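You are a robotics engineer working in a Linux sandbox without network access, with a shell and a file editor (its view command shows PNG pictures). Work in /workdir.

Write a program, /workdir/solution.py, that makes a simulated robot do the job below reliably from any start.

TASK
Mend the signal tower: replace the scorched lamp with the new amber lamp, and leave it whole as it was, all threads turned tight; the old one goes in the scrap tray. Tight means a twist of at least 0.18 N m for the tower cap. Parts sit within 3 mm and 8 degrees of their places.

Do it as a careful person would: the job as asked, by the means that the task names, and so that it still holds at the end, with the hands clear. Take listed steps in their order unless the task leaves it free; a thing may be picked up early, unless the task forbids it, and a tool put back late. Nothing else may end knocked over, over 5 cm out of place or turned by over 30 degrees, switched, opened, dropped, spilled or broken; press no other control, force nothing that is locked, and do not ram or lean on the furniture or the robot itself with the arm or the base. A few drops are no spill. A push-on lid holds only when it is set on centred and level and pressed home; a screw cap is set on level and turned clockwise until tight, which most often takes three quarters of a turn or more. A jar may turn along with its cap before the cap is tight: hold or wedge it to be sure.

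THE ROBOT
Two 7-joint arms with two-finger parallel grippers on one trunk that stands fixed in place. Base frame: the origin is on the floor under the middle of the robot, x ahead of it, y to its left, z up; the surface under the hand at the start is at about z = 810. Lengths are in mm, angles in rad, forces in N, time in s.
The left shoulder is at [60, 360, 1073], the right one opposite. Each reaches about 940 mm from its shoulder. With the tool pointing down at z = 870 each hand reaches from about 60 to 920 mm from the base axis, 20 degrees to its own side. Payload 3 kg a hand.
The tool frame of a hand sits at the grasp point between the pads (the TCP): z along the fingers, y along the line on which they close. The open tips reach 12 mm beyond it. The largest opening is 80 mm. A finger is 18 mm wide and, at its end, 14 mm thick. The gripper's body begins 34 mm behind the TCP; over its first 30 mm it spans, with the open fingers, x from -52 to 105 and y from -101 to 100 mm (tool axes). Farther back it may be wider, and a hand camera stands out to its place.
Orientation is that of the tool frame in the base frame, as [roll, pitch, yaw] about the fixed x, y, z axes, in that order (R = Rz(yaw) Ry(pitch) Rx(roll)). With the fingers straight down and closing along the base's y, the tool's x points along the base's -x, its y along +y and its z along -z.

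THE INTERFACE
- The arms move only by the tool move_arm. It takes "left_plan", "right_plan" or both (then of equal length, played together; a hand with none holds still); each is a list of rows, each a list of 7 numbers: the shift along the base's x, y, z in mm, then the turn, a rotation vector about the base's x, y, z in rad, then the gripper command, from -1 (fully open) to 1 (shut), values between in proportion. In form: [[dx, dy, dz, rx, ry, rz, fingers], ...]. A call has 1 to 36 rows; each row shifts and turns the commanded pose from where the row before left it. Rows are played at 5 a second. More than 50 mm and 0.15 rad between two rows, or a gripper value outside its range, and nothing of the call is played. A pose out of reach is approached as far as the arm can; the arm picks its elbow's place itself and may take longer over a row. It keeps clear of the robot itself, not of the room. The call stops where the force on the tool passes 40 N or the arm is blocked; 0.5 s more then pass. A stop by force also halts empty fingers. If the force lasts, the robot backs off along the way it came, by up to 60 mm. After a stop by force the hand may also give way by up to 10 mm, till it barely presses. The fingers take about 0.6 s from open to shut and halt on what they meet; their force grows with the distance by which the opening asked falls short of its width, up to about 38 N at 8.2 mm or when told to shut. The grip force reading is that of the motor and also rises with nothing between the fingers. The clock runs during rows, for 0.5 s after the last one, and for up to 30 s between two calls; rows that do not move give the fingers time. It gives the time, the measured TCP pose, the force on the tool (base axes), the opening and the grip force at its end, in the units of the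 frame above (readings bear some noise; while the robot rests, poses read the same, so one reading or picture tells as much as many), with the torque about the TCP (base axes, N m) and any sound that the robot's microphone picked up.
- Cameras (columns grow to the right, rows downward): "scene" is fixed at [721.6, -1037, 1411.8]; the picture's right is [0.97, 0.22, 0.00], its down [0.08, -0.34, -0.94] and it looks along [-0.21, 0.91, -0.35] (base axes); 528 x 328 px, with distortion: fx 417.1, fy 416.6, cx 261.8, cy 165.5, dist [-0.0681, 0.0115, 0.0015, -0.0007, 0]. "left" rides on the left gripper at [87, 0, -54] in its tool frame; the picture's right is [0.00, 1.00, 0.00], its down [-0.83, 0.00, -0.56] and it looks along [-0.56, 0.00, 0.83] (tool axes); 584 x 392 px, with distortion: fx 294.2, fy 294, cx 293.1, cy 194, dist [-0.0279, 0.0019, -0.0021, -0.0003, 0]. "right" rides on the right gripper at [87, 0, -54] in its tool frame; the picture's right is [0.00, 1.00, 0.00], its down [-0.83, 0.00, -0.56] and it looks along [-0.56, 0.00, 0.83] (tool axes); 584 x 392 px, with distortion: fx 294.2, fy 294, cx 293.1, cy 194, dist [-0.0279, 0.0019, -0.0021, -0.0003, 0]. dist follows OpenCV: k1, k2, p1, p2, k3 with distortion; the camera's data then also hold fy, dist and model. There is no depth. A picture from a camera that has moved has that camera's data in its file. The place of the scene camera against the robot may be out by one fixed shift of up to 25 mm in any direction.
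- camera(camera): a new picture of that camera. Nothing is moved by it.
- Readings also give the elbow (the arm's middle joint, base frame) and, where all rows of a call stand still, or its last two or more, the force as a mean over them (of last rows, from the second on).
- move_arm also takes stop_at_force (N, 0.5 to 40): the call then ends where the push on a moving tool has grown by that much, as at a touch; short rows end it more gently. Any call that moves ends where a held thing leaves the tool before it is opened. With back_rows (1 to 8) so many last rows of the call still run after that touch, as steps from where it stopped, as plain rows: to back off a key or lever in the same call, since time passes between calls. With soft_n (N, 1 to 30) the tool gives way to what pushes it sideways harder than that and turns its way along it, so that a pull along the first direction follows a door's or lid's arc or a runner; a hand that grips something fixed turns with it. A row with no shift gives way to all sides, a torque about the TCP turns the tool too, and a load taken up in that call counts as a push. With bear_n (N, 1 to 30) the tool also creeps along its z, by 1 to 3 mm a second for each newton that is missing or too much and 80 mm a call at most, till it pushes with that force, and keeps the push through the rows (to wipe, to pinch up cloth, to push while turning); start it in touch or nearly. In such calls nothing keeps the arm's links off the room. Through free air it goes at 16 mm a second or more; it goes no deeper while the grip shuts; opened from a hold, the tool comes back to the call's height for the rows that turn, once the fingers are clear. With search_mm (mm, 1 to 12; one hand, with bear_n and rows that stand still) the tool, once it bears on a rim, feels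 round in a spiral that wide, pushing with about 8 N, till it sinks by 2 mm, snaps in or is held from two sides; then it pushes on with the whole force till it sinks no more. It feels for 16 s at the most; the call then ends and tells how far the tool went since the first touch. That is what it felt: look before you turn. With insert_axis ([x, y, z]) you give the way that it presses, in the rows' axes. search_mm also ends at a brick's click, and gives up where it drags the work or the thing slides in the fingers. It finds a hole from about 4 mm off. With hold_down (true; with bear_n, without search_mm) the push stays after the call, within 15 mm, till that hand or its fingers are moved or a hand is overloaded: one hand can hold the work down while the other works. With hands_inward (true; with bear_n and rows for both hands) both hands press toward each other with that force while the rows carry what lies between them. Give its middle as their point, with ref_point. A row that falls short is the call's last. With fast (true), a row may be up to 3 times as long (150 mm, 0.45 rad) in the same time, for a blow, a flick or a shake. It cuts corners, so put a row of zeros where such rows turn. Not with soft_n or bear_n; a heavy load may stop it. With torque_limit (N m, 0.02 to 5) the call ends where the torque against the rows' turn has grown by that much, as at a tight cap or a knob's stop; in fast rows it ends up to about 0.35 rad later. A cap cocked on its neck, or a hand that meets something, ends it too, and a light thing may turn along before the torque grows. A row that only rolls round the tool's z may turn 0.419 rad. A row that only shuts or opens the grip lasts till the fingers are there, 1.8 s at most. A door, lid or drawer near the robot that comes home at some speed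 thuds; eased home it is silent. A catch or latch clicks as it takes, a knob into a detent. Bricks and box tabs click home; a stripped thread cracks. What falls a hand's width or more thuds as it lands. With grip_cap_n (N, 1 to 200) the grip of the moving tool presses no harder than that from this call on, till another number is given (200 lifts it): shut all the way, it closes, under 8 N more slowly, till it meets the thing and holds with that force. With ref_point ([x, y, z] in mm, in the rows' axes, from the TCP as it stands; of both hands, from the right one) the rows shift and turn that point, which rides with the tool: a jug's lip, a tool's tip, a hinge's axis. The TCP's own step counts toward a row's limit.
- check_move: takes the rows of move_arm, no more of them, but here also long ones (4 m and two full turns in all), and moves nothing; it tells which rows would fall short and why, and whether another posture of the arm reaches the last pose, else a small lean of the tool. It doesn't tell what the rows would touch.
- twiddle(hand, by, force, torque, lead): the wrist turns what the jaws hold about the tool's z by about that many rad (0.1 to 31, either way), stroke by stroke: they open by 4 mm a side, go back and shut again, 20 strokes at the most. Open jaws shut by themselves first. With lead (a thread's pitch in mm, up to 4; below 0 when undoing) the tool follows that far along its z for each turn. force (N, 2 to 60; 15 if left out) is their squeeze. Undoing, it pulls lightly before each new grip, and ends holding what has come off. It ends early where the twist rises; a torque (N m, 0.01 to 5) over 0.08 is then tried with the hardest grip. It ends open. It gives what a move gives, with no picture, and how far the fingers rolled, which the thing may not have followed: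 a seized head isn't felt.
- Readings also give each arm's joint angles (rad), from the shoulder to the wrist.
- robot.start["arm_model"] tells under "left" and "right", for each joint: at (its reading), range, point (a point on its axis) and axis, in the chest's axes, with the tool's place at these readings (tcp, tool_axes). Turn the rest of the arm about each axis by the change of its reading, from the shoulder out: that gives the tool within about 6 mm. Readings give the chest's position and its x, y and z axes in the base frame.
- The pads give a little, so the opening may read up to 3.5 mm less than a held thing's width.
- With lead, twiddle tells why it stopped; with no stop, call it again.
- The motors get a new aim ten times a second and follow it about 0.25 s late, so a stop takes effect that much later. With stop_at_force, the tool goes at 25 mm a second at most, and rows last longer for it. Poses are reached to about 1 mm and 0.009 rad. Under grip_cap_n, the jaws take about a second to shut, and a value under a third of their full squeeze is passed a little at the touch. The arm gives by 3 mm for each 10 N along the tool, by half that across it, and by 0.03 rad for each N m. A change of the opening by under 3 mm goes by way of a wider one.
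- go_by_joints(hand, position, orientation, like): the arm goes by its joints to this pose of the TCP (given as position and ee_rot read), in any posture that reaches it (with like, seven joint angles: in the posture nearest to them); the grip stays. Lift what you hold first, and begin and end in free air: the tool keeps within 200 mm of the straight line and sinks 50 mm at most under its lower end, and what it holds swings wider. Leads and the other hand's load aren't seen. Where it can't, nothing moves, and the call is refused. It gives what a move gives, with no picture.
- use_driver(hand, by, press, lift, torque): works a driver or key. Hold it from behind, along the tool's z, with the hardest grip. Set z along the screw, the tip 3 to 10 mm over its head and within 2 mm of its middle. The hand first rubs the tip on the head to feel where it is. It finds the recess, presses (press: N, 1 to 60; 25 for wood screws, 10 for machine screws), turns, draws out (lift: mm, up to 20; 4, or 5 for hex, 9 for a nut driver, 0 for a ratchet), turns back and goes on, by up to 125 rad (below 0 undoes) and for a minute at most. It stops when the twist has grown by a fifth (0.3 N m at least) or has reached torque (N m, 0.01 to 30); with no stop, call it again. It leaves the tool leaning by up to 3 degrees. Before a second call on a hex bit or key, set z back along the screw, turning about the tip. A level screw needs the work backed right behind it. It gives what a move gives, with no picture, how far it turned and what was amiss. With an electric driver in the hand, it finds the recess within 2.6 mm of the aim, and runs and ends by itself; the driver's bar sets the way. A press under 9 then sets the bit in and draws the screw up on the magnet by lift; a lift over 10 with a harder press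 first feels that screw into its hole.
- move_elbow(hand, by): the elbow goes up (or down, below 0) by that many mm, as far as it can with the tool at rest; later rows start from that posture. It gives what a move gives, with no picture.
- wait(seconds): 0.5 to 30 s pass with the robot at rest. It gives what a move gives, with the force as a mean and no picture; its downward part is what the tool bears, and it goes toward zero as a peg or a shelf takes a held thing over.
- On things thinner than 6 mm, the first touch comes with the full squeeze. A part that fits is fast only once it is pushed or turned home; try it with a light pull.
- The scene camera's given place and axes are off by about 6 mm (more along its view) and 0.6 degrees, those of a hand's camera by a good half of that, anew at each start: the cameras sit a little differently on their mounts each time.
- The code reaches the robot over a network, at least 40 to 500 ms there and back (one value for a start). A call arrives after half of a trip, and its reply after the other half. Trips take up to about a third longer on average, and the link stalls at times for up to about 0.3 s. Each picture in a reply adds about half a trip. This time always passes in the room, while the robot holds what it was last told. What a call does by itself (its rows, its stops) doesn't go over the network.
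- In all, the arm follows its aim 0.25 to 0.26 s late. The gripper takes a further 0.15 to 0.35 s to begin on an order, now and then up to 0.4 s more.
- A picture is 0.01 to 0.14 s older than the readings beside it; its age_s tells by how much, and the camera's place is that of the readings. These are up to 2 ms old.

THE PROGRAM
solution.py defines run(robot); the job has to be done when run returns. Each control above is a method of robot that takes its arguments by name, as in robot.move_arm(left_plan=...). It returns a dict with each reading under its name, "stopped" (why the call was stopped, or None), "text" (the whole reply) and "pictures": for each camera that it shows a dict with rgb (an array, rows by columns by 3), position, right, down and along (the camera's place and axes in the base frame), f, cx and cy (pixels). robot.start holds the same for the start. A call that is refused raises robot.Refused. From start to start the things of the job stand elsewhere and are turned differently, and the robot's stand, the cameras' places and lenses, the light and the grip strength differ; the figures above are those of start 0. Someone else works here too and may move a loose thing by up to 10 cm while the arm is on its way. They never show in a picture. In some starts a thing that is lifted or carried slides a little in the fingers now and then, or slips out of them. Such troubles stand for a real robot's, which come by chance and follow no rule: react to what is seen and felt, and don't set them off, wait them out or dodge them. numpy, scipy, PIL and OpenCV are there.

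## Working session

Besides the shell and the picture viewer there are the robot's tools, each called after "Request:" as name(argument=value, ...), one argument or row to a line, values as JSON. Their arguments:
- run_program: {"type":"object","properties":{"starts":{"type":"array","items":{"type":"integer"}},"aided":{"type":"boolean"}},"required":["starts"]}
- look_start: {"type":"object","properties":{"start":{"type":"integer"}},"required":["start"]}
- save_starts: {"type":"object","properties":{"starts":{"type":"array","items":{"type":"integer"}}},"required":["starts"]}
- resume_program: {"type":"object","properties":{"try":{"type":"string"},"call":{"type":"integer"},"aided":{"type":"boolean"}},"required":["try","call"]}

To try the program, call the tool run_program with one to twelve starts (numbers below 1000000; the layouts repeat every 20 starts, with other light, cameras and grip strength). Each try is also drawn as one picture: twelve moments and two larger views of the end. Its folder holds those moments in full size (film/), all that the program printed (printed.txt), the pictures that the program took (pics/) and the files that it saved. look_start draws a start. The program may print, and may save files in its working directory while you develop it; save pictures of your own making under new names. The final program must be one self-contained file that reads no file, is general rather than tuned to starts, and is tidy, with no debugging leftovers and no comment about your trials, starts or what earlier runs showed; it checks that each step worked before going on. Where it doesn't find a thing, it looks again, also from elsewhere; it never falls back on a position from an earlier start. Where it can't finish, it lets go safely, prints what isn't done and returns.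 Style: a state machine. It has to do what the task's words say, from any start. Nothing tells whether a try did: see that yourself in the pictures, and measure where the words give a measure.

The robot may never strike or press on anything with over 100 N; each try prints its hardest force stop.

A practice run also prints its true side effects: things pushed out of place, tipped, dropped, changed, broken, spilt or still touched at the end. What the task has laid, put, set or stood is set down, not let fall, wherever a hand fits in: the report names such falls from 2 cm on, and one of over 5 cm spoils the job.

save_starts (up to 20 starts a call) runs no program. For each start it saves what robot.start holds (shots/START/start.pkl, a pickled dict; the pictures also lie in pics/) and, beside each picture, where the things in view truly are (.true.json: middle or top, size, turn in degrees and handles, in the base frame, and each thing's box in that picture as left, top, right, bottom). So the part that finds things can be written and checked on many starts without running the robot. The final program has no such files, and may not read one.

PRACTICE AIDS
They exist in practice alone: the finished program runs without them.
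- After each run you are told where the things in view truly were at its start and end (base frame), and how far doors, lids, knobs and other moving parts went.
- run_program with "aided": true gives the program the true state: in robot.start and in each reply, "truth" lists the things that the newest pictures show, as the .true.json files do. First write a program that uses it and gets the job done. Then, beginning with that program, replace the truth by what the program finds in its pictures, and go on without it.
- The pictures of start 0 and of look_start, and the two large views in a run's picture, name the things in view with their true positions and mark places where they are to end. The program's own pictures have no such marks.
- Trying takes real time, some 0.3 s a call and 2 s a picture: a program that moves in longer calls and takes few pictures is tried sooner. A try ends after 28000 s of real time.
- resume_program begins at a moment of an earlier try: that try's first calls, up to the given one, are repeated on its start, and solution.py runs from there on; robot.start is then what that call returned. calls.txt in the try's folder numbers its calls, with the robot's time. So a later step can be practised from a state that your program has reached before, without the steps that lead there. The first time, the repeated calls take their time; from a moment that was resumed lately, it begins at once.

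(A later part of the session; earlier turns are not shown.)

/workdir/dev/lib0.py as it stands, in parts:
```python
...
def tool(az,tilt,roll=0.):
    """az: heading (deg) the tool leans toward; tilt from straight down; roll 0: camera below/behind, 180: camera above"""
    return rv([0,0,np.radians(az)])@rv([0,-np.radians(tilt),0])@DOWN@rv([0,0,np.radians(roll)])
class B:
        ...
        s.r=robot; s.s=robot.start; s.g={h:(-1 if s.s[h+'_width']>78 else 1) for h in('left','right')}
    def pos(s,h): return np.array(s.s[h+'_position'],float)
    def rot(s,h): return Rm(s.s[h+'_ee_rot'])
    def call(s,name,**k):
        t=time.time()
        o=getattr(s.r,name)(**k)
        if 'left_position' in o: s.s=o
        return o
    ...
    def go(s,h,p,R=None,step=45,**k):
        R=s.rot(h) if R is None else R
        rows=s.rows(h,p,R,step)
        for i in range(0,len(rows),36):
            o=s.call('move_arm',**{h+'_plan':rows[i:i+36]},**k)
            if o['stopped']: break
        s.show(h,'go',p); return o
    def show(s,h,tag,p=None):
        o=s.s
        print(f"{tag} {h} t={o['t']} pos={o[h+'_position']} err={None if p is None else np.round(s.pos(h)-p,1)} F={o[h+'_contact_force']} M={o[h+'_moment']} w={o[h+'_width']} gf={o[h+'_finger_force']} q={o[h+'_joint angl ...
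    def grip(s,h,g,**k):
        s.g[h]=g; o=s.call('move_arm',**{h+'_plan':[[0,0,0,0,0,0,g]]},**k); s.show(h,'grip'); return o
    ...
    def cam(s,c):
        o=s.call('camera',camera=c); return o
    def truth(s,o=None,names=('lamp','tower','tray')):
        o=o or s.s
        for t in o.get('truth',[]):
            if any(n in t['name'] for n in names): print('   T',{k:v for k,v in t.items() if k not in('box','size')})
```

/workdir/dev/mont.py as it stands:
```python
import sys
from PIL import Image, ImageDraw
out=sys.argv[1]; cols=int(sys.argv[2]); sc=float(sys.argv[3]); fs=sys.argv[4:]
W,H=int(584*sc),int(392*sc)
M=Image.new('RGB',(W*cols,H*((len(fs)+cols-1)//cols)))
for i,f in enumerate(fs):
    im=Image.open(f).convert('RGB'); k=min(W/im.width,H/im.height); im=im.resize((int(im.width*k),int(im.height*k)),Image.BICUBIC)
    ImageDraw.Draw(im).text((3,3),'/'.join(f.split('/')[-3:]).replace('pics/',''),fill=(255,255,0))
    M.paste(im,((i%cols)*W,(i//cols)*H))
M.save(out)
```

View /workdir/dev/m.png

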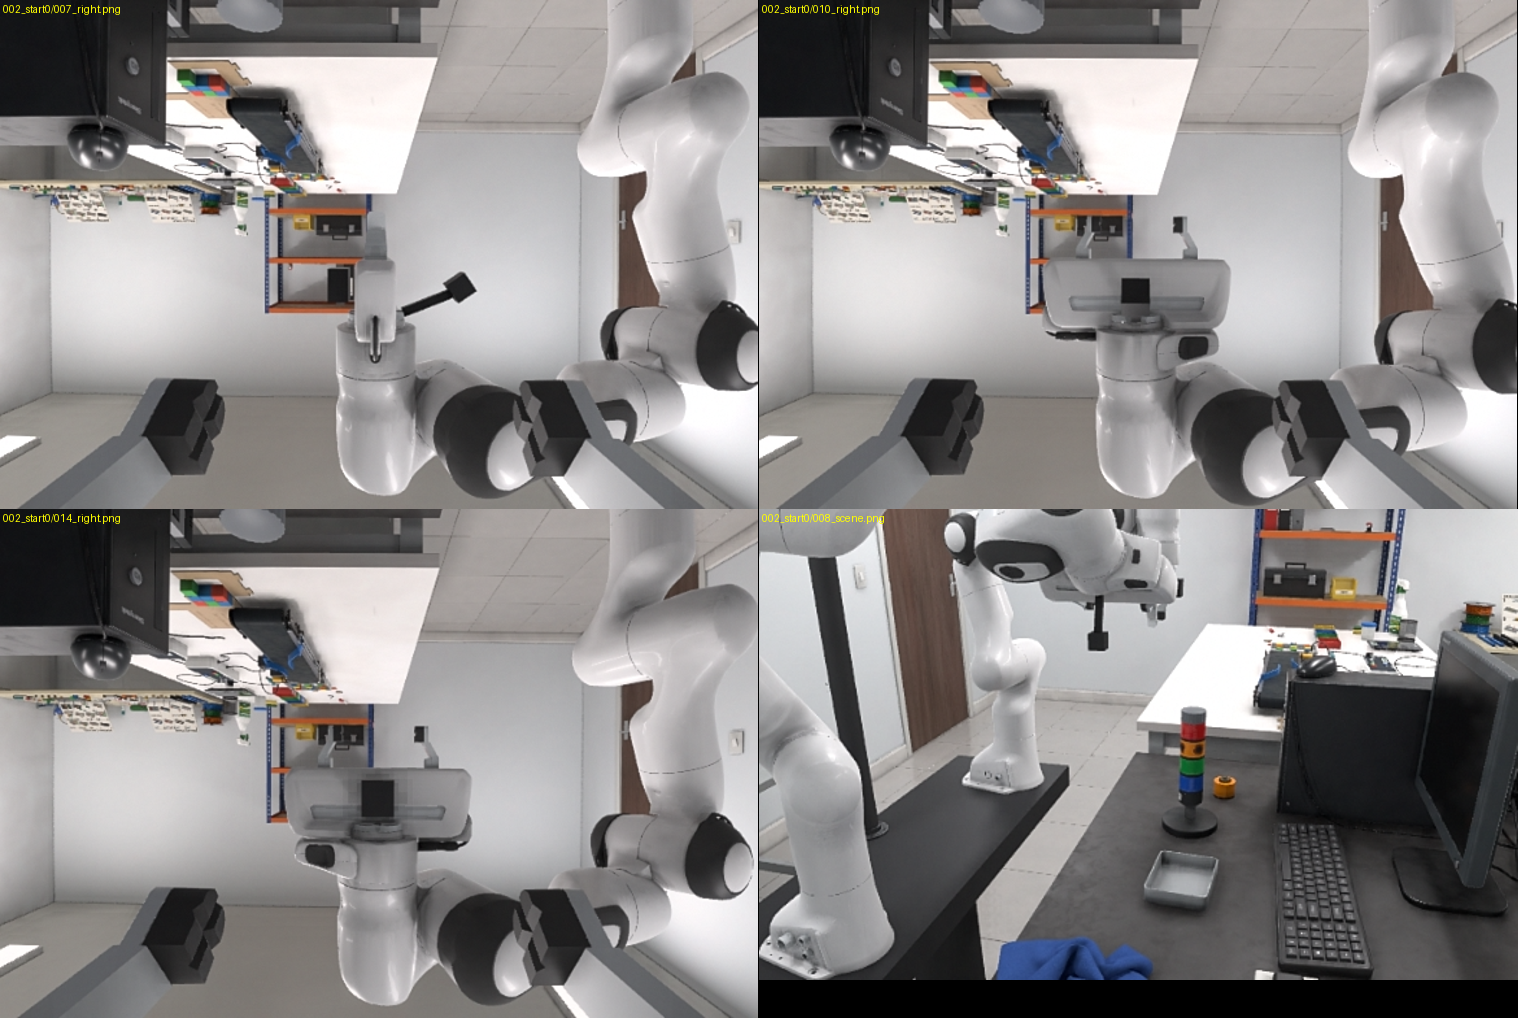

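```bash
cd /workdir; cat > dev/camlib.py <<'E'
import numpy as np, cv2, json
from PIL import Image
def load(f):
    d=json.load(open(f.replace('.png','.json'))); d={k:(np.array(v,float) if isinstance(v,list) else v) for k,v in d.items()}
    d['rgb']=np.array(Image.open(f).convert('RGB')); return d
def proj(c,P):
    P=np.asarray(P,float)-c['position']; z=P@c['along']; x=P@c['right']/z; y=P@c['down']/z
    k1,k2,p1,p2,k3=c['dist']; r=x*x+y*y; g=1+r*(k1+r*(k2+r*k3))
    return np.stack([c['cx']+c['f']*(x*g+2*p1*x*y+p2*(r+2*x*x)), c['cy']+c['fy']*(y*g+p1*(r+2*y*y)+2*p2*x*y)],-1)
def ray(c,uv):
    uv=np.asarray(uv,float).reshape(-1,1,2)
    K=np.array([[c['f'],0,c['cx']],[0,c['fy'],c['cy']],[0,0,1]])
    n=cv2.undistortPoints(uv,K,np.array(c['dist'])).reshape(-1,2)
    d=n[:,:1]*c['right']+n[:,1:]*c['down']+c['along']; return d/np.linalg.norm(d,axis=1,keepdims=True)
def rect(c,o,u,v,ur,vr,s=3,grid=20,gain=1):
    U,V=np.meshgrid(np.arange(ur[0],ur[1],1/s),np.arange(vr[1],vr[0],-1/s))
    P=np.array(o)+U[...,None]*np.array(u)+V[...,None]*np.array(v)
    m=proj(c,P).astype(np.float32); im=cv2.remap(c['rgb'],m[...,0],m[...,1],cv2.INTER_CUBIC)
    im=np.clip(im*float(gain),0,255).astype(np.uint8); ov=im.copy()
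    if grid:
      for a in range(int(np.ceil(ur[0]/grid))*grid,int(ur[1]),grid):
        x=int((a-ur[0])*s); cv2.line(ov,(x,0),(x,im.shape[0]),(255,0,0),1); cv2.putText(im,str(a),(x-8,12),0,0.35,(255,255,0)); cv2.putText(ov,str(a),(x-8,12),0,0.35,(255,255,0))
      for a in range(int(np.ceil(vr[0]/grid))*grid,int(vr[1]),grid):
        y=int((vr[1]-a)*s); cv2.line(ov,(0,y),(im.shape[1],y),(255,0,0),1); cv2.putText(im,str(a),(0,y),0,0.35,(255,255,0)); cv2.putText(ov,str(a),(0,y),0,0.35,(255,255,0))
    return cv2.addWeighted(im,.7,ov,.3,0)
E
cat > dev/t.py <<'E'
import sys; sys.path.insert(0,'dev')
from camlib import *
a=rect(load('runs/002_start0/pics/007_right.png'),[480,201,1230],[-1,0,0],[0,0,1],(-100,180),(-30,290),2.7)
b=rect(load('runs/002_start0/pics/010_right.png'),[480,200,1230],[-1,0,0],[0,0,1],(-130,150),(-30,290),2.7)
Image.fromarray(np.hstack([a,b])).save('dev/m.png')
E
python3 dev/t.py
```

```text
(no output)
```

View /workdir/dev/m.png

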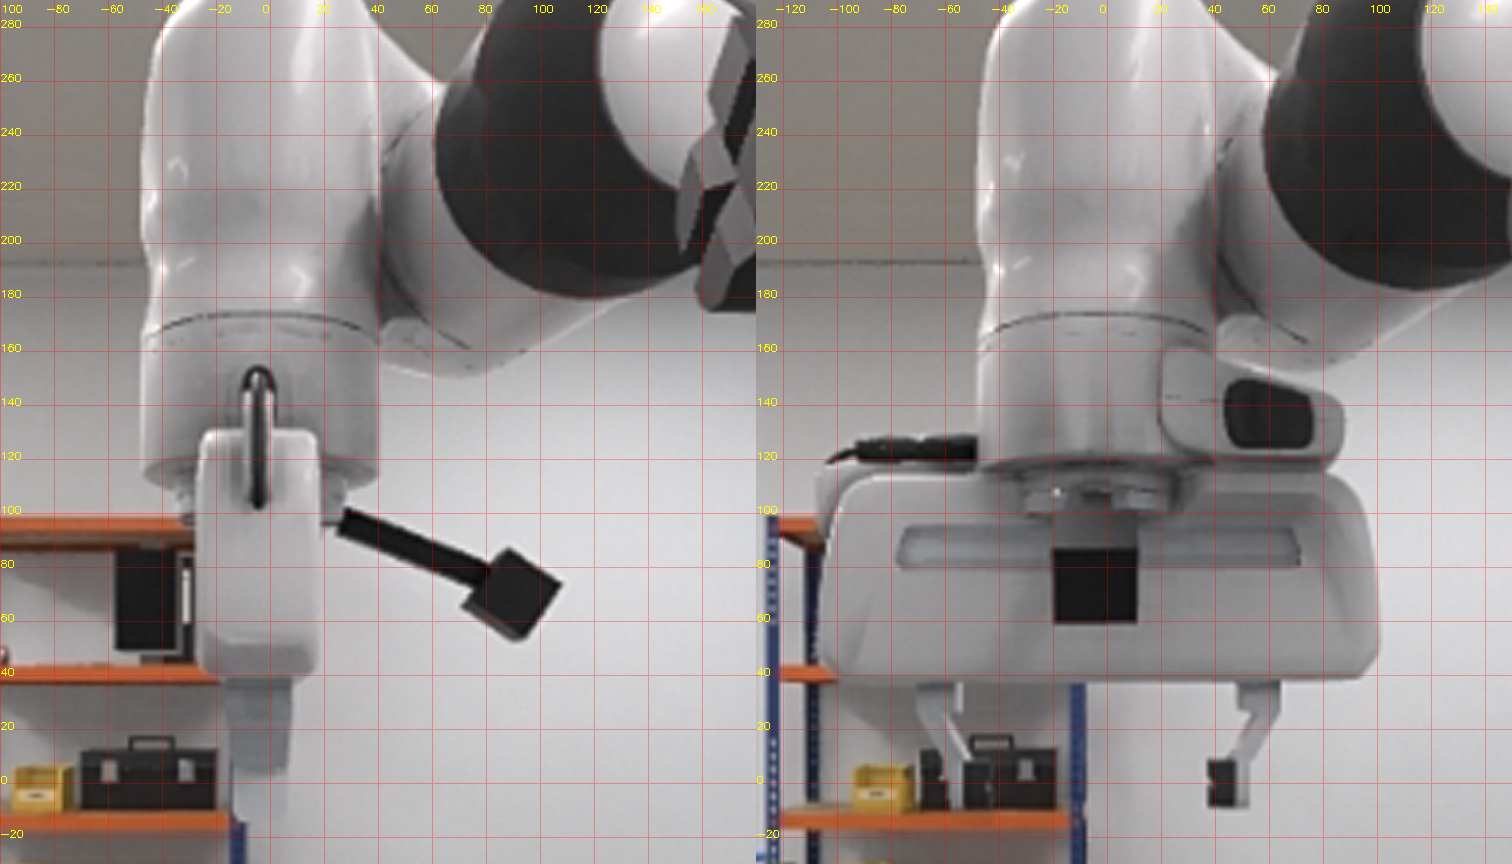

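```bash
cd /workdir; python3 -c "
from PIL import Image
a=Image.open('runs/002_start0/pics/007_right.png')
M=Image.new('RGB',(1200,600))
M.paste(a.crop((90,280,190,380)).resize((600,600),Image.BICUBIC),(0,0)); M.paste(a.crop((385,280,485,380)).resize((600,600),Image.BICUBIC),(600,0))
M=M.point(lambda v:min(255,int(255*(v/255)**0.6)))
M.save('dev/m.png')"
cat > dev/e2.py <<'E'
def run(robot):
    b=B(robot)
    T=np.array([580,80,0.])
    z=lambda v:np.array([0,0,v])
    b.go('right',[450,-300,1250])
    b.go('left',T+z(1150),tool(0,0)); b.go('left',T+z(1150),tool(0,0))
    b.truth(b.cam('left'))
    b.go('left',T+z(1061),tool(0,0)); b.go('left',T+z(1061),tool(0,0))
    b.cam('left')
    o=b.grip('left',1); print(o['text'])
    for i in range(10):
        o=b.call('move_arm',left_plan=[[0,0,0,0,0,0.08,1]]*2); b.show('left','turn')
        if i in(0,2,9): b.truth(b.cam('scene'),('tower','red'))
    b.grip('left',-1)
    b.go('left',T+z(1061),tool(0,0))
    o=b.call('twiddle',hand='left',by=-20,force=30,lead=-1.0); print(o['text']); b.show('left','tw')
    b.truth(b.cam('scene'))
    b.cam('left')
E
cat dev/lib0.py dev/e2.py > solution.py
```

```text
(no output)
```

View /workdir/dev/m.png

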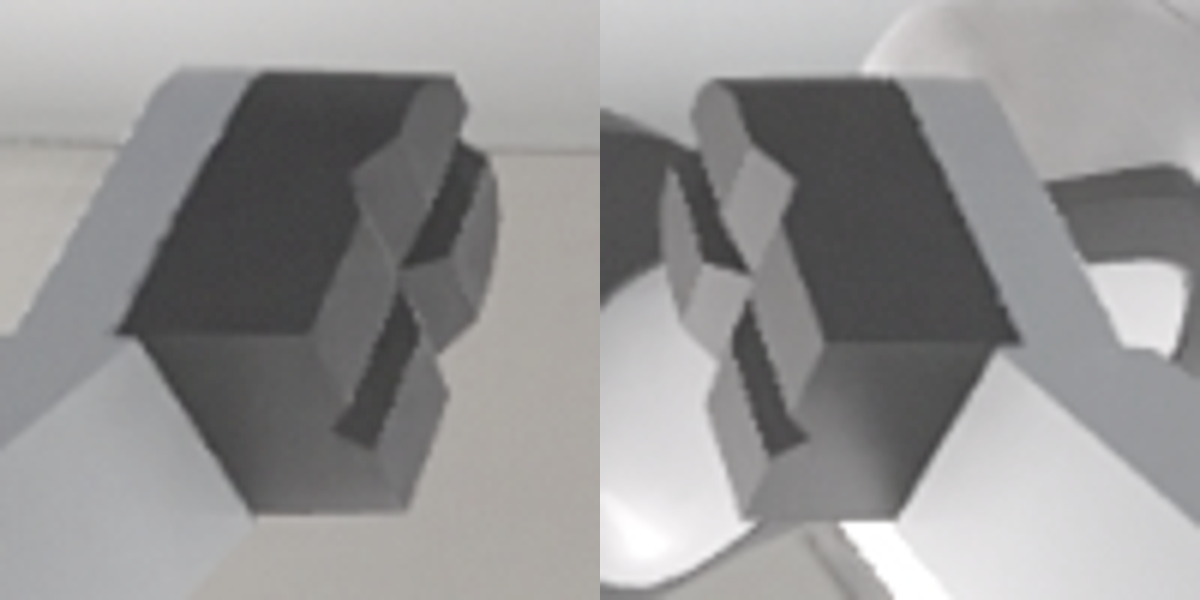

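Request:
run_program(
  starts=[0],
  aided=true,
)

```text
start 0: the program ran to its end; ended at 89 s after 26 calls; force stops 0; side effects: none; picture: runs/003_start0/film.png
truly, at the start (base frame, mm): blue lamp middle [580.0, 80.0, 916.0], turned -90.0 degrees; green lamp middle [580.0, 80.0, 954.0], turned -90.0 degrees; amber lamp middle [638.0, 248.0, 831.0], turned -41.0 degrees; red lamp middle [580.0, 80.0, 1030.0], turned -90.0 degrees; tower cap middle [580.0, 80.0, 1059.0], turned -90.0 degrees; scorched lamp middle [580.0, 80.0, 992.0], turned -90.0 degrees; scrap tray top [600.0, -150.0, 814.0], turned -93.0 degrees; near mouse wheel middle [800.0, 214.0, 1142.0], turned to 0.0 degrees (shut 0.0, open 360.0); near mouse middle [818.0, 237.0, 1137.0], turned -128.0 degrees; near computer button middle [758.0, 208.0, 1048.0], slid to -0.0 (shut 0.0, open 2.0); scrap tray middle [600.0, -150.0, 825.0], turned -93.0 degrees; stabiliser button middle [789.0, 346.0, 879.0], slid to -0.0 (shut 0.0, open 2.0); signal tower base middle [580.0, 80.0, 937.0], turned -90.0 degrees
truly, at the end (base frame, mm): blue lamp middle [580.0, 80.0, 917.0], turned -90.0 degrees; green lamp middle [580.0, 80.0, 954.0], turned -90.0 degrees; amber lamp middle [638.0, 248.0, 831.0], turned -41.0 degrees; red lamp middle [580.0, 80.0, 1030.0], turned -90.0 degrees; tower cap middle [580.0, 80.0, 1061.0], turned 71.0 degrees; scorched lamp middle [580.0, 80.0, 992.0], turned -90.0 degrees; scrap tray top [600.0, -150.0, 814.0], turned -93.0 degrees; signal tower base middle [580.0, 80.0, 937.0], turned -90.0 degrees; near mouse middle [818.0, 237.0, 1137.0], turned -128.0 degrees; scrap tray middle [600.0, -150.0, 825.0], turned -93.0 degrees; keyboard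 middle [830.0, -110.0, 823.0], turned -88.0 degrees; near computer middle [998.0, 228.0, 964.0], turned -90.0 degrees; microfibre cloth middle [503.0, -441.0, 829.0]
truly, parts that move: near mouse wheel turns from 0 (shut) to 360 (open) degrees: 0 at the start, 0 to 0 on the way, 0 at the end; near computer button slides from 0 (shut) to 2 (open) mm: -0 at the start, -0 to -0 on the way, -0 at the end; stabiliser button slides from 0 (shut) to 2 (open) mm: -0 at the start, -0 to -0 on the way, -0 at the end
'yaw': 2.0, 'tilt': 0, 'foot_top_z': [1047.0, 1071.0]}
   T {'name': 'signal tower base', 'centre': [580.0, 80.0, 937.0], 'yaw': -90.0, 'tilt': 0, 'foot_top_z': [810.0, 1064.0]}
grip left t=20.2 pos=[580.2, 80.3, 1060.5] err=None F=[1.2, 0.4, 0.4] M=[0.01, 0.0, -0.01] w=80.2 gf=0.0 q=[0.695, 0.141, -0.211, 1.92, 0.031, 1.086, 2.07] stop=None
go left t=23.2 pos=[580.6, 79.7, 1060.2] err=[ 0.6 -0.3 -0.8] F=[0.4, 0.2, -0.9] M=[-0.01, 0.0, 0.01] w=80.2 gf=0.0 q=[0.585, 0.141, -0.096, 1.918, 0.019, 1.086, 0.485] stop=None
t: 88.7
left_position: [580.2, 80.1, 1062.6]
left_ee_rot: [-3.131, 0.005, -1.916]
left_contact_force: [0.1, 0.1, -0.9]
left_mean force: [0.05, 0.1, 0.05]
left_moment: [-0.02, 0.01, -0.01]
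left_width: 74.5
left_finger_force: 0.1
left_joint angles: [0.44, 0.131, 0.058, 1.927, -0.017, 1.075, 1.73]
left_elbow: [171.5, 304.3, 1375.6]
right_position: [450.0, -299.2, 1251.2]
right_ee_rot: [3.141, 0.0, -3.141]
right_contact_force: [-0.4, 0.3, 0.1]
right_mean force: [-0.15, 0.06, 0.03]
right_moment: [-0.01, 0.01, 0.01]
right_width: 80.0
right_finger_force: 0.1
right_joint angles: [0.279, -0.506, -0.093, 2.11, -0.045, 1.536, 0.201]
right_elbow: [-17.0, -389.1, 1392.8]
chest position: [0.1, 0.1, 1073.0]
chest axes: [[1.0, 0.0, 0.0], [0.0, 1.0, 0.0], [0.0, 0.0, 1.0]]
fingers rolled: -13.788
strokes: 5
tw left t=88.7 pos=[580.2, 80.1, 1062.6] err=None F=[0.1, 0.1, -0.9] M=[-0.02, 0.01, -0.01] w=74.5 gf=0.1 q=[0.44, 0.131, 0.058, 1.927, -0.017, 1.075, 1.73] stop=None
   T {'name': 'blue lamp', 'centre': [580.0, 80.0, 917.0], 'yaw': -90.0, 'tilt': 0, 'foot_top_z': [895.0, 938.0]}
   T {'name': 'green lamp', 'centre': [580.0, 80.0, 954.0], 'yaw': -90.0, 'tilt': 0, 'foot_top_z': [933.0, 976.0]}
   T {'name': 'amber lamp', 'centre': [638.0, 248.0, 831.0], 'yaw': -41.0, 'tilt': 0, 'foot_top_z': [810.0, 853.0]}
   T {'name': 'red lamp', 'centre': [580.0, 80.0, 1030.0], 'yaw': -90.0, 'tilt': 0, 'foot_top_z': [1009.0, 1052.0]}
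   T {'name': 'tower cap', 'centre': [580.0, 80.0, 1061.0], 'yaw': 71.0, 'tilt': 0, 'foot_top_z': [1049.0, 1073.0]}
   T {'name': 'scorched lamp', 'centre': [580.0, 80.0, 992.0], 'yaw': -90.0, 'tilt': 0, 'foot_top_z': [971.0, 1014.0]}
   T {'name': 'scrap tray', 'top': [600.0, -150.0, 814.0], 'yaw': -93.0}
   T {'name': 'signal tower base', 'centre': [580.0, 80.0, 937.0], 'yaw': -90.0, 'tilt': 0, 'foot_top_z': [810.0, 1063.0]}
   T {'name': 'scrap tray', 'centre': [600.0, -150.0, 825.0], 'yaw': -93.0, 'tilt': 0, 'foot_top_z': [810.0, 840.0]}
```

```bash
cd /workdir; grep -E "^(go|turn|grip|   T)" runs/003_start0/printed.txt | cut -c1-220 | head -40; cat runs/003_start0/calls.txt | tail -8; ls runs/003_start0/pics/*.png; python3 dev/mont.py dev/m.png 2 1.2 $(ls runs/003_start0/pics/*left.png | tail -3) $(ls runs/003_start0/pics/*scene.png | tail -1)
```

```text
go right t=1.6 pos=[449.1, -299.4, 1250.8] err=[-0.9  0.6  0.8] F=[0.0, 0.1, 0.3] M=[-0.05, -0.01, 0.0] w=80.0 gf=0.1 q=[0.279, -0.511, -0.094, 2.115, -0.044, 1.532, 0.197] stop=None
go left t=3.4 pos=[579.7, 79.1, 1149.7] err=[-0.3 -0.9 -0.3] F=[0.0, 0.3, 0.1] M=[0.0, 0.0, 0.02] w=80.2 gf=0.3 q=[0.243, 0.096, 0.267, 1.749, -0.028, 1.304, 0.517] stop=None
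go left t=4.2 pos=[579.4, 80.6, 1150.3] err=[-0.6  0.6  0.3] F=[-0.6, -0.1, -0.5] M=[-0.01, -0.02, -0.01] w=80.2 gf=0.0 q=[0.239, 0.091, 0.265, 1.754, -0.024, 1.3, 0.51] stop=None
   T {'name': 'blue lamp', 'centre': [580.0, 80.0, 916.0], 'yaw': -90.0, 'tilt': 0, 'foot_top_z': [895.0, 938.0]}
   T {'name': 'green lamp', 'centre': [580.0, 80.0, 954.0], 'yaw': -90.0, 'tilt': 0, 'foot_top_z': [933.0, 976.0]}
   T {'name': 'amber lamp', 'centre': [638.0, 248.0, 831.0], 'yaw': -41.0, 'tilt': 0, 'foot_top_z': [810.0, 853.0]}
   T {'name': 'red lamp', 'centre': [580.0, 80.0, 1030.0], 'yaw': -90.0, 'tilt': 0, 'foot_top_z': [1009.0, 1052.0]}
   T {'name': 'tower cap', 'centre': [580.0, 80.0, 1059.0], 'yaw': -90.0, 'tilt': 0, 'foot_top_z': [1047.0, 1071.0]}
   T {'name': 'scorched lamp', 'centre': [580.0, 80.0, 992.0], 'yaw': -90.0, 'tilt': 0, 'foot_top_z': [971.0, 1014.0]}
   T {'name': 'scrap tray', 'top': [600.0, -150.0, 814.0], 'yaw': -93.0}
   T {'name': 'signal tower base', 'centre': [580.0, 80.0, 937.0], 'yaw': -90.0, 'tilt': 0, 'foot_top_z': [810.0, 1063.0]}
   T {'name': 'scrap tray', 'centre': [600.0, -150.0, 825.0], 'yaw': -93.0, 'tilt': 0, 'foot_top_z': [810.0, 840.0]}
go left t=5.2 pos=[579.4, 80.0, 1062.2] err=[-0.6  0.   1.2] F=[-0.3, -0.3, 0.2] M=[-0.02, -0.01, -0.01] w=80.2 gf=0.0 q=[0.243, 0.14, 0.262, 1.92, -0.04, 1.087, 0.522] stop=None
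go left t=6.0 pos=[580.8, 80.2, 1060.0] err=[ 0.8  0.2 -1. ] F=[0.0, 0.2, 0.1] M=[0.01, -0.02, -0.02] w=80.2 gf=0.1 q=[0.243, 0.143, 0.262, 1.92, -0.042, 1.084, 0.522] stop=None
grip left t=8.0 pos=[580.8, 79.9, 1060.0] err=None F=[0.1, -0.7, -0.6] M=[-0.01, 0.01, 0.02] w=49.6 gf=37.5 q=[0.243, 0.143, 0.262, 1.92, -0.042, 1.084, 0.522] stop=None
turn left t=9.0 pos=[580.8, 80.0, 1060.1] err=None F=[1.0, 0.3, 0.7] M=[0.0, -0.02, -0.14] w=49.6 gf=37.9 q=[0.253, 0.143, 0.253, 1.92, -0.04, 1.084, 0.679] stop=None
   T {'name': 'red lamp', 'centre': [580.0, 80.0, 1030.0], 'yaw': -90.0, 'tilt': 0, 'foot_top_z': [1009.0, 1052.0]}
   T {'name': 'tower cap', 'centre': [580.0, 80.0, 1059.0], 'yaw': -81.0, 'tilt': 0, 'foot_top_z': [1047.0, 1071.0]}
   T {'name': 'signal tower base', 'centre': [580.0, 80.0, 937.0], 'yaw': -90.0, 'tilt': 0, 'foot_top_z': [810.0, 1063.0]}
turn left t=10.1 pos=[580.7, 80.1, 1060.1] err=None F=[-0.2, 0.4, 0.3] M=[-0.01, 0.02, -0.06] w=49.6 gf=38.2 q=[0.262, 0.143, 0.243, 1.92, -0.04, 1.084, 0.838] stop=None
turn left t=11.0 pos=[580.7, 80.2, 1060.1] err=None F=[-3.4, -0.1, -0.1] M=[-0.04, -0.02, -0.08] w=49.6 gf=37.6 q=[0.271, 0.143, 0.232, 1.92, -0.038, 1.084, 1.0] stop=None
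   T {'name': 'red lamp', 'centre': [580.0, 80.0, 1030.0], 'yaw': -90.0, 'tilt': 0, 'foot_top_z': [1009.0, 1052.0]}
   T {'name': 'tower cap', 'centre': [580.0, 80.0, 1059.0], 'yaw': -62.0, 'tilt': 0, 'foot_top_z': [1047.0, 1071.0]}
   T {'name': 'signal tower base', 'centre': [580.0, 80.0, 937.0], 'yaw': -90.0, 'tilt': 0, 'foot_top_z': [810.0, 1063.0]}
turn left t=12.1 pos=[580.7, 80.3, 1060.1] err=None F=[0.1, 0.6, 0.5] M=[-0.02, 0.0, -0.03] w=49.6 gf=38.1 q=[0.279, 0.141, 0.223, 1.922, -0.037, 1.084, 1.161] stop=None
turn left t=13.1 pos=[580.6, 80.3, 1060.1] err=None F=[0.1, 0.5, -0.4] M=[0.0, 0.0, 0.05] w=49.6 gf=38.2 q=[0.29, 0.141, 0.213, 1.922, -0.035, 1.084, 1.312] stop=None
turn left t=14.0 pos=[580.5, 80.4, 1060.2] err=None F=[-1.8, 2.3, -0.5] M=[0.0, -0.01, 0.01] w=49.6 gf=37.7 q=[0.298, 0.141, 0.204, 1.92, -0.033, 1.084, 1.473] stop=None
turn left t=15.0 pos=[580.4, 80.5, 1060.2] err=None F=[-0.2, 0.9, 1.2] M=[-0.06, 0.22, 0.04] w=49.6 gf=37.9 q=[0.307, 0.14, 0.194, 1.922, -0.033, 1.084, 1.634] stop=None
turn left t=16.0 pos=[580.6, 80.3, 1060.3] err=None F=[-4.2, 3.6, 2.8] M=[0.02, 0.09, -0.05] w=49.6 gf=38.0 q=[0.318, 0.141, 0.185, 1.918, -0.031, 1.086, 1.799] stop=None
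turn left t=16.9 pos=[580.2, 80.4, 1060.5] err=None F=[-1.1, 1.1, 0.2] M=[-0.04, -0.09, 0.0] w=49.6 gf=37.9 q=[0.326, 0.14, 0.175, 1.922, -0.03, 1.084, 1.951] stop=None
turn left t=18.1 pos=[580.3, 80.2, 1060.5] err=None F=[-3.8, 3.1, 1.5] M=[-0.1, 0.26, 0.02] w=49.6 gf=38.2 q=[0.696, 0.141, -0.211, 1.92, 0.031, 1.086, 2.07] stop=None
   T {'name': 'red lamp', 'centre': [580.0, 80.0, 1031.0], 'yaw': -90.0, 'tilt': 0, 'foot_top_z': [1009.0, 1052.0]}
   T {'name': 'tower cap', 'centre': [580.0, 80.0, 1059.0], 'yaw': 2.0, 'tilt': 0, 'foot_top_z': [1047.0, 1071.0]}
   T {'name': 'signal tower base', 'centre': [580.0, 80.0, 937.0], 'yaw': -90.0, 'tilt': 0, 'foot_top_z': [810.0, 1064.0]}
grip left t=20.2 pos=[580.2, 80.3, 1060.5] err=None F=[1.2, 0.4, 0.4] M=[0.01, 0.0, -0.01] w=80.2 gf=0.0 q=[0.695, 0.141, -0.211, 1.92, 0.031, 1.086, 2.07] stop=None
go left t=23.2 pos=[580.6, 79.7, 1060.2] err=[ 0.6 -0.3 -0.8] F=[0.4, 0.2, -0.9] M=[-0.01, 0.0, 0.01] w=80.2 gf=0.0 q=[0.585, 0.141, -0.096, 1.918, 0.019, 1.086, 0.485] stop=None
   T {'name': 'blue lamp', 'centre': [580.0, 80.0, 917.0], 'yaw': -90.0, 'tilt': 0, 'foot_top_z': [895.0, 938.0]}
   T {'name': 'green lamp', 'centre': [580.0, 80.0, 954.0], 'yaw': -90.0, 'tilt': 0, 'foot_top_z': [933.0, 976.0]}
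   T {'name': 'amber lamp', 'centre': [638.0, 248.0, 831.0], 'yaw': -41.0, 'tilt': 0, 'foot_top_z': [810.0, 853.0]}
   T {'name': 'red lamp', 'centre': [580.0, 80.0, 1030.0], 'yaw': -90.0, 'tilt': 0, 'foot_top_z': [1009.0, 1052.0]}
19 16.9 s move_arm
20 18.1 s move_arm
21 18.2 s camera
22 20.2 s move_arm
23 23.2 s move_arm
24 88.7 s twiddle
25 88.7 s camera
26 88.8 s camera
runs/003_start0/pics/000_left.png
runs/003_start0/pics/000_right.png
runs/003_start0/pics/000_scene.png
runs/003_start0/pics/004_left.png
runs/003_start0/pics/008_left.png
runs/003_start0/pics/011_scene.png
runs/003_start0/pics/014_scene.png
runs/003_start0/pics/023_scene.png
runs/003_start0/pics/029_scene.png
runs/003_start0/pics/030_left.png
```

View /workdir/dev/m.png

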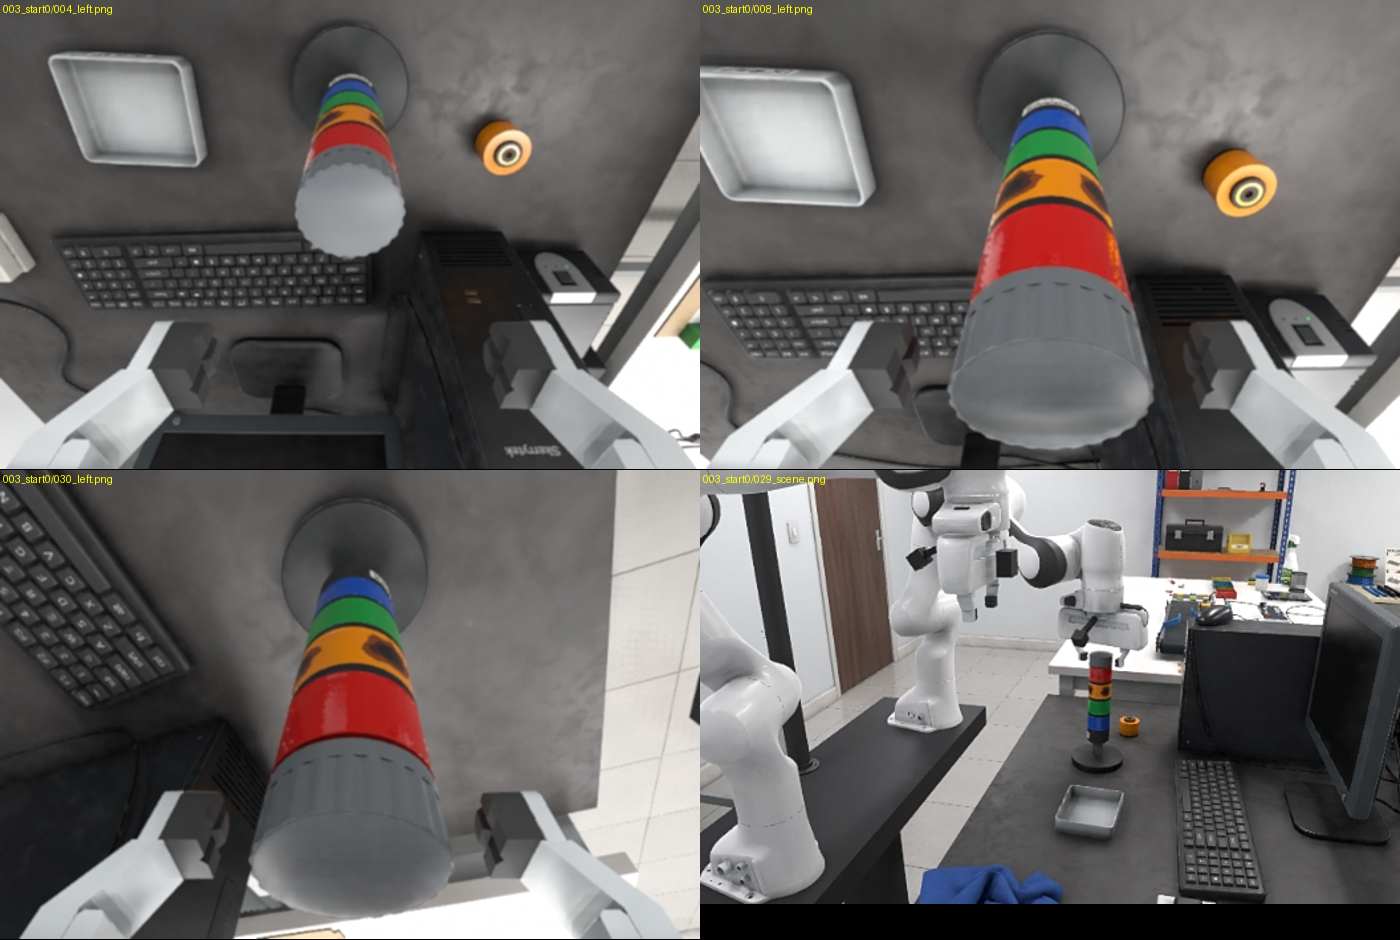

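```bash
cd /workdir; cat > dev/e3.py <<'E'
def run(robot):
    b=B(robot)
    T=np.array([580,80,0.])
    z=lambda v:np.array([0,0,v])
    b.go('right',[450,-300,1250])
    R0=tool(-90,0)
    b.go('left',T+z(1150),R0); b.go('left',T+z(1150),R0)
    b.go('left',T+z(1062),R0); b.go('left',T+z(1062),R0)
    free=False; tot=0
    for k in range(12):
        o=b.grip('left',1)
        for i in range(2):
            o=b.call('move_arm',left_plan=[[0,0,0.0,0,0,np.pi/8,1]]*4); b.show('left','turn'); tot+=90
            p0=b.pos('left')
            o=b.call('move_arm',left_plan=[[0,0,1,0,0,0,1]]*5,stop_at_force=3); b.show('left','pull %d'%tot)
            b.truth(b.cam('scene'),('tower',))
            if not o['stopped'] and o['left_contact_force'][2]>-2.5:
                free=True;break
            b.go('left',p0)
        if free: break
        b.grip('left',-1)
        o=b.call('move_arm',left_plan=[[0,0,0.0,0,0,-np.pi/8,-1]]*8)
    b.go('left',T+z(1120)); b.truth(b.cam('left'),('tower',))
    b.go('left',T+z(1120),tool(0,0)); b.cam('left')
    o=b.call('wait',seconds=2); print(o['left_mean force'])
    P=np.array([480,260,0])
    b.go('left',P+z(1120)); b.go('left',P+z(840))
    b.go('left',P+z(815),stop_at_force=3)
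    b.cam('left')
    b.grip('left',-1); b.go('left',P+z(900)); b.truth(b.cam('left'),('tower',))
    b.go('left',P+z(1120)); b.go('left',T+z(1120)); b.cam('left')
    b.go('left',T+z(1038)); b.go('left',T+z(1038)); b.cam('left')
E
cat dev/lib0.py dev/e3.py > solution.py
```

```text
(no output)
```

Request:
run_program(
  starts=[0],
  aided=true,
)

```text
start 0: the program ran to its end; ended at 102 s after 93 calls; force stops 0; side effects: none; picture: runs/004_start0/film.png
truly, at the start (base frame, mm): blue lamp middle [580.0, 80.0, 916.0], turned -90.0 degrees; green lamp middle [580.0, 80.0, 954.0], turned -90.0 degrees; amber lamp middle [638.0, 248.0, 831.0], turned -41.0 degrees; red lamp middle [580.0, 80.0, 1030.0], turned -90.0 degrees; tower cap middle [580.0, 80.0, 1059.0], turned -90.0 degrees; scorched lamp middle [580.0, 80.0, 992.0], turned -90.0 degrees; scrap tray top [600.0, -150.0, 814.0], turned -93.0 degrees; near mouse wheel middle [800.0, 214.0, 1142.0], turned to 0.0 degrees (shut 0.0, open 360.0); near mouse middle [818.0, 237.0, 1137.0], turned -128.0 degrees; near computer button middle [758.0, 208.0, 1048.0], slid to -0.0 (shut 0.0, open 2.0); scrap tray middle [600.0, -150.0, 825.0], turned -93.0 degrees; stabiliser button middle [789.0, 346.0, 879.0], slid to -0.0 (shut 0.0, open 2.0); signal tower base middle [580.0, 80.0, 937.0], turned -90.0 degrees
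truly, at the end (base frame, mm): blue lamp middle [580.0, 80.0, 917.0], turned -90.0 degrees; green lamp middle [580.0, 80.0, 954.0], turned -90.0 degrees; amber lamp middle [638.0, 248.0, 831.0], turned -41.0 degrees; red lamp middle [580.0, 80.0, 1030.0], turned -90.0 degrees; tower cap middle [482.0, 261.0, 822.0], turned 0.0 degrees; scorched lamp middle [580.0, 80.0, 992.0], turned -90.0 degrees; scrap tray top [600.0, -150.0, 814.0], turned -93.0 degrees; signal tower base middle [580.0, 80.0, 937.0], turned -90.0 degrees; near mouse middle [818.0, 237.0, 1137.0], turned -128.0 degrees; scrap tray middle [600.0, -150.0, 825.0], turned -93.0 degrees; stabiliser button middle [789.0, 346.0, 879.0], slid to -0.0 (shut 0.0, open 2.0); keyboard middle [830.0, -110.0, 823.0], turned -88.0 degrees; near computer middle [998.0, 228.0, 964.0], turned -90.0 degrees; near mouse cord middle [996.0, 158.0, 904.0]; microfibre cloth middle [503.0, -441.0, 829.0]
truly, parts that move: near mouse wheel turns from 0 (shut) to 360 (open) degrees: 0 at the start, 0 to 0 on the way, 0 at the end; near computer button slides from 0 (shut) to 2 (open) mm: -0 at the start, -0 to -0 on the way, -0 at the end; stabiliser button slides from 0 (shut) to 2 (open) mm: -0 at the start, -0 to -0 on the way, -0 at the end
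.298, 0.101, 0.206, 1.817, -0.023, 1.23, 0.51] stop=None
   T {'name': 'tower cap', 'centre': [580.0, 80.0, 1115.0], 'yaw': 0.0, 'tilt': 0, 'foot_top_z': [1103.0, 1127.0]}
   T {'name': 'signal tower base', 'centre': [580.0, 80.0, 937.0], 'yaw': -90.0, 'tilt': 0, 'foot_top_z': [810.0, 1063.0]}
go left t=87.2 pos=[580.5, 80.2, 1119.6] err=[ 0.5  0.2 -0.4] F=[0.7, -0.6, -1.6] M=[0.03, -0.02, 0.01] w=49.5 gf=37.6 q=[0.298, 0.105, 0.204, 1.813, -0.024, 1.23, 0.51] stop=None
[-0.06, -0.06, -0.38]
go left t=91.5 pos=[479.8, 259.7, 1120.3] err=[-0.2 -0.3  0.3] F=[-0.2, 0.4, -0.7] M=[0.06, 0.03, 0.0] w=49.5 gf=37.8 q=[0.178, -0.393, 0.049, 2.353, 0.021, 1.176, 0.215] stop=None
go left t=93.5 pos=[480.1, 259.6, 839.7] err=[ 0.1 -0.4 -0.3] F=[-1.4, 0.6, -0.8] M=[0.02, 0.0, -0.01] w=49.5 gf=37.5 q=[0.168, 0.143, 0.061, 2.628, -0.028, 0.365, 0.253] stop=None
go left t=94.9 pos=[481.1, 260.7, 826.4] err=[ 1.1  0.7 11.4] F=[-0.9, 0.1, 0.1] M=[0.01, 0.0, 0.01] w=49.5 gf=37.5 q=[0.169, 0.185, 0.058, 2.621, -0.037, 0.33, 0.257] stop=stopped in row 1 (left hand): the force on the tool changed by as much as was asked; the commanded pose now lies on the row's line, as far along as the tool got
grip left t=96.2 pos=[481.1, 260.7, 826.4] err=None F=[0.6, -0.7, 0.2] M=[-0.01, 0.02, -0.01] w=79.6 gf=0.0 q=[0.169, 0.185, 0.058, 2.621, -0.037, 0.332, 0.257] stop=None
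go left t=97.2 pos=[479.7, 258.8, 900.0] err=[-0.3 -1.2  0. ] F=[0.0, 0.5, -0.7] M=[0.0, 0.0, 0.02] w=79.6 gf=0.0 q=[0.166, -0.033, 0.072, 2.627, 0.0, 0.541, 0.236] stop=None
   T {'name': 'tower cap', 'centre': [482.0, 261.0, 822.0], 'yaw': 0.0, 'tilt': 0, 'foot_top_z': [810.0, 834.0]}
   T {'name': 'signal tower base', 'centre': [580.0, 80.0, 937.0], 'yaw': -90.0, 'tilt': 0, 'foot_top_z': [810.0, 1063.0]}
go left t=98.8 pos=[479.0, 260.5, 1121.0] err=[-1.   0.5  1. ] F=[-0.1, 0.7, -0.5] M=[-0.02, 0.02, -0.01] w=79.6 gf=0.0 q=[0.164, -0.396, 0.063, 2.354, 0.024, 1.176, 0.209] stop=None
go left t=100.4 pos=[580.8, 80.8, 1120.5] err=[0.8 0.8 0.5] F=[-1.2, -0.2, -0.6] M=[-0.04, 0.01, -0.02] w=79.6 gf=0.0 q=[0.269, 0.103, 0.234, 1.815, -0.03, 1.225, 0.511] stop=None
go left t=101.5 pos=[579.8, 80.1, 1037.8] err=[-0.2  0.1 -0.2] F=[-0.1, 0.2, 0.6] M=[-0.02, -0.02, 0.01] w=79.6 gf=0.1 q=[0.272, 0.161, 0.232, 1.957, -0.042, 1.026, 0.524] stop=None
go left t=102.3 pos=[579.9, 80.0, 1037.6] err=[-0.1  0.  -0.4] F=[-1.2, 0.0, 0.2] M=[-0.01, 0.0, 0.03] w=79.6 gf=0.0 q=[0.272, 0.161, 0.232, 1.958, -0.042, 1.026, 0.524] stop=None
```

```bash
cd /workdir; grep -E "^(turn|pull|   T.*cap)" runs/004_start0/printed.txt | sed -e 's/ q=.*stop=/ stop=/' -e 's/err=None//' -e 's/gf=[0-9.]*//' | cut -c1-130 | head -42;  python3 dev/mont.py dev/m.png 2 1.2 $(ls runs/004_start0/pics/*left.png | tail -6)
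```

```text
turn left t=10.3 pos=[579.7, 79.9, 1062.1]  F=[-2.9, -1.1, 0.4] M=[-0.02, -0.02, 0.07] w=49.5  stop=None
pull 90 left t=11.5 pos=[579.7, 79.9, 1062.1]  F=[-1.3, -0.8, -0.2] M=[-0.03, -0.02, 0.02] w=49.5  stop=stopped in row 3 (left han
   T {'name': 'tower cap', 'centre': [580.0, 80.0, 1059.0], 'yaw': 0.0, 'tilt': 0, 'foot_top_z': [1047.0, 1071.0]}
turn left t=13.7 pos=[579.9, 79.7, 1062.4]  F=[-1.6, -2.8, -0.7] M=[0.02, -0.05, 0.02] w=49.5  stop=None
pull 180 left t=14.9 pos=[579.9, 79.7, 1062.4]  F=[0.2, 0.2, 0.2] M=[-0.01, -0.03, 0.02] w=49.5  stop=stopped in row 3 (left hand)
   T {'name': 'tower cap', 'centre': [580.0, 80.0, 1059.0], 'yaw': 90.0, 'tilt': 0, 'foot_top_z': [1047.0, 1071.0]}
turn left t=22.3 pos=[579.6, 79.7, 1062.8]  F=[-3.6, -0.6, 0.7] M=[-0.02, -0.04, 0.04] w=49.6  stop=None
pull 270 left t=23.7 pos=[579.6, 79.7, 1062.8]  F=[-1.0, 1.2, 0.4] M=[0.01, -0.04, 0.0] w=49.6  stop=stopped in row 4 (left hand):
   T {'name': 'tower cap', 'centre': [580.0, 80.0, 1060.0], 'yaw': -180.0, 'tilt': 0, 'foot_top_z': [1048.0, 1072.0]}
turn left t=25.9 pos=[580.0, 79.4, 1063.1]  F=[1.6, -2.9, 2.0] M=[0.01, 0.05, 0.05] w=49.6  stop=None
pull 360 left t=27.1 pos=[580.0, 79.4, 1063.1]  F=[-0.7, -0.2, -0.2] M=[-0.02, -0.04, 0.06] w=49.6  stop=stopped in row 3 (left ha
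   T {'name': 'tower cap', 'centre': [580.0, 80.0, 1060.0], 'yaw': -90.0, 'tilt': 0, 'foot_top_z': [1048.0, 1072.0]}
turn left t=34.4 pos=[579.8, 80.0, 1063.7]  F=[-3.0, -0.1, -0.1] M=[0.03, -0.02, 0.04] w=49.7  stop=None
pull 450 left t=35.8 pos=[579.8, 80.0, 1063.7]  F=[-1.6, -0.2, -0.3] M=[-0.06, -0.03, 0.0] w=49.7  stop=stopped in row 4 (left han
   T {'name': 'tower cap', 'centre': [580.0, 80.0, 1060.0], 'yaw': 0.0, 'tilt': 0, 'foot_top_z': [1048.0, 1072.0]}
turn left t=38.1 pos=[580.1, 79.7, 1064.0]  F=[2.9, -1.9, -0.1] M=[0.01, -0.07, -0.02] w=49.7  stop=None
pull 540 left t=39.5 pos=[580.2, 79.7, 1063.9]  F=[-0.4, -0.5, 0.2] M=[0.0, -0.03, -0.02] w=49.7  stop=stopped in row 4 (left hand
   T {'name': 'tower cap', 'centre': [580.0, 80.0, 1060.0], 'yaw': 90.0, 'tilt': 0, 'foot_top_z': [1048.0, 1072.0]}
turn left t=47.2 pos=[579.6, 80.1, 1064.7]  F=[-2.0, -2.6, 1.8] M=[-0.03, 0.03, -0.02] w=49.4  stop=None
pull 630 left t=48.4 pos=[579.6, 80.1, 1064.7]  F=[-0.5, -0.2, -0.5] M=[-0.04, -0.02, 0.06] w=49.4  stop=stopped in row 3 (left ha
   T {'name': 'tower cap', 'centre': [580.0, 80.0, 1061.0], 'yaw': -180.0, 'tilt': 0, 'foot_top_z': [1049.0, 1073.0]}
turn left t=50.6 pos=[580.0, 79.6, 1064.9]  F=[-1.0, -3.1, 0.1] M=[-0.02, -0.04, 0.02] w=49.4  stop=None
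pull 720 left t=51.8 pos=[579.9, 79.6, 1064.9]  F=[0.5, -3.3, -0.9] M=[0.05, 0.02, 0.03] w=49.4  stop=stopped in row 3 (left hand)
   T {'name': 'tower cap', 'centre': [580.0, 80.0, 1061.0], 'yaw': -90.0, 'tilt': 0, 'foot_top_z': [1049.0, 1073.0]}
turn left t=59.0 pos=[579.9, 80.1, 1065.2]  F=[0.2, -0.1, -0.2] M=[-0.01, -0.02, 0.05] w=49.4  stop=None
pull 810 left t=60.3 pos=[579.9, 80.1, 1065.2]  F=[-0.4, -1.1, -0.5] M=[-0.03, -0.02, 0.01] w=49.4  stop=stopped in row 4 (left ha
   T {'name': 'tower cap', 'centre': [580.0, 80.0, 1061.0], 'yaw': 0.0, 'tilt': 0, 'foot_top_z': [1049.0, 1073.0]}
turn left t=62.6 pos=[580.0, 80.1, 1065.4]  F=[-0.3, 0.5, 0.6] M=[0.03, 0.0, -0.01] w=49.4  stop=None
pull 900 left t=63.8 pos=[580.0, 80.1, 1065.4]  F=[0.5, 0.1, 0.0] M=[-0.02, 0.02, 0.03] w=49.4  stop=stopped in row 4 (left hand):
   T {'name': 'tower cap', 'centre': [580.0, 80.0, 1061.0], 'yaw': 90.0, 'tilt': 0, 'foot_top_z': [1049.0, 1073.0]}
turn left t=71.3 pos=[579.5, 80.1, 1066.0]  F=[-4.4, -0.6, 0.3] M=[-0.02, 0.03, -0.04] w=49.5  stop=None
pull 990 left t=72.6 pos=[579.6, 80.1, 1066.0]  F=[-4.6, -1.3, 0.4] M=[-0.01, 0.01, 0.03] w=49.5  stop=stopped in row 3 (left hand
   T {'name': 'tower cap', 'centre': [580.0, 80.0, 1062.0], 'yaw': -180.0, 'tilt': 0, 'foot_top_z': [1050.0, 1074.0]}
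turn left t=75.0 pos=[580.0, 79.3, 1066.1]  F=[2.0, -2.1, -0.5] M=[0.06, -0.01, -0.05] w=49.5  stop=None
pull 1080 left t=76.4 pos=[580.0, 79.4, 1066.2]  F=[1.8, -3.3, 0.3] M=[0.0, 0.01, 0.0] w=49.5  stop=stopped in row 4 (left hand): 
   T {'name': 'tower cap', 'centre': [580.0, 80.0, 1062.0], 'yaw': -90.0, 'tilt': 0, 'foot_top_z': [1050.0, 1074.0]}
turn left t=83.7 pos=[579.7, 80.2, 1066.3]  F=[-1.7, -1.1, -0.1] M=[-0.03, 0.04, 0.01] w=49.5  stop=None
pull 1170 left t=85.3 pos=[580.2, 80.5, 1071.4]  F=[-0.8, -0.8, 0.1] M=[-0.02, -0.03, 0.03] w=49.5  stop=None
   T {'name': 'tower cap', 'centre': [581.0, 80.0, 1067.0], 'yaw': 0.0, 'tilt': 0, 'foot_top_z': [1055.0, 1079.0]}
   T {'name': 'tower cap', 'centre': [580.0, 80.0, 1115.0], 'yaw': 0.0, 'tilt': 0, 'foot_top_z': [1103.0, 1127.0]}
   T {'name': 'tower cap', 'centre': [482.0, 261.0, 822.0], 'yaw': 0.0, 'tilt': 0, 'foot_top_z': [810.0, 834.0]}
```

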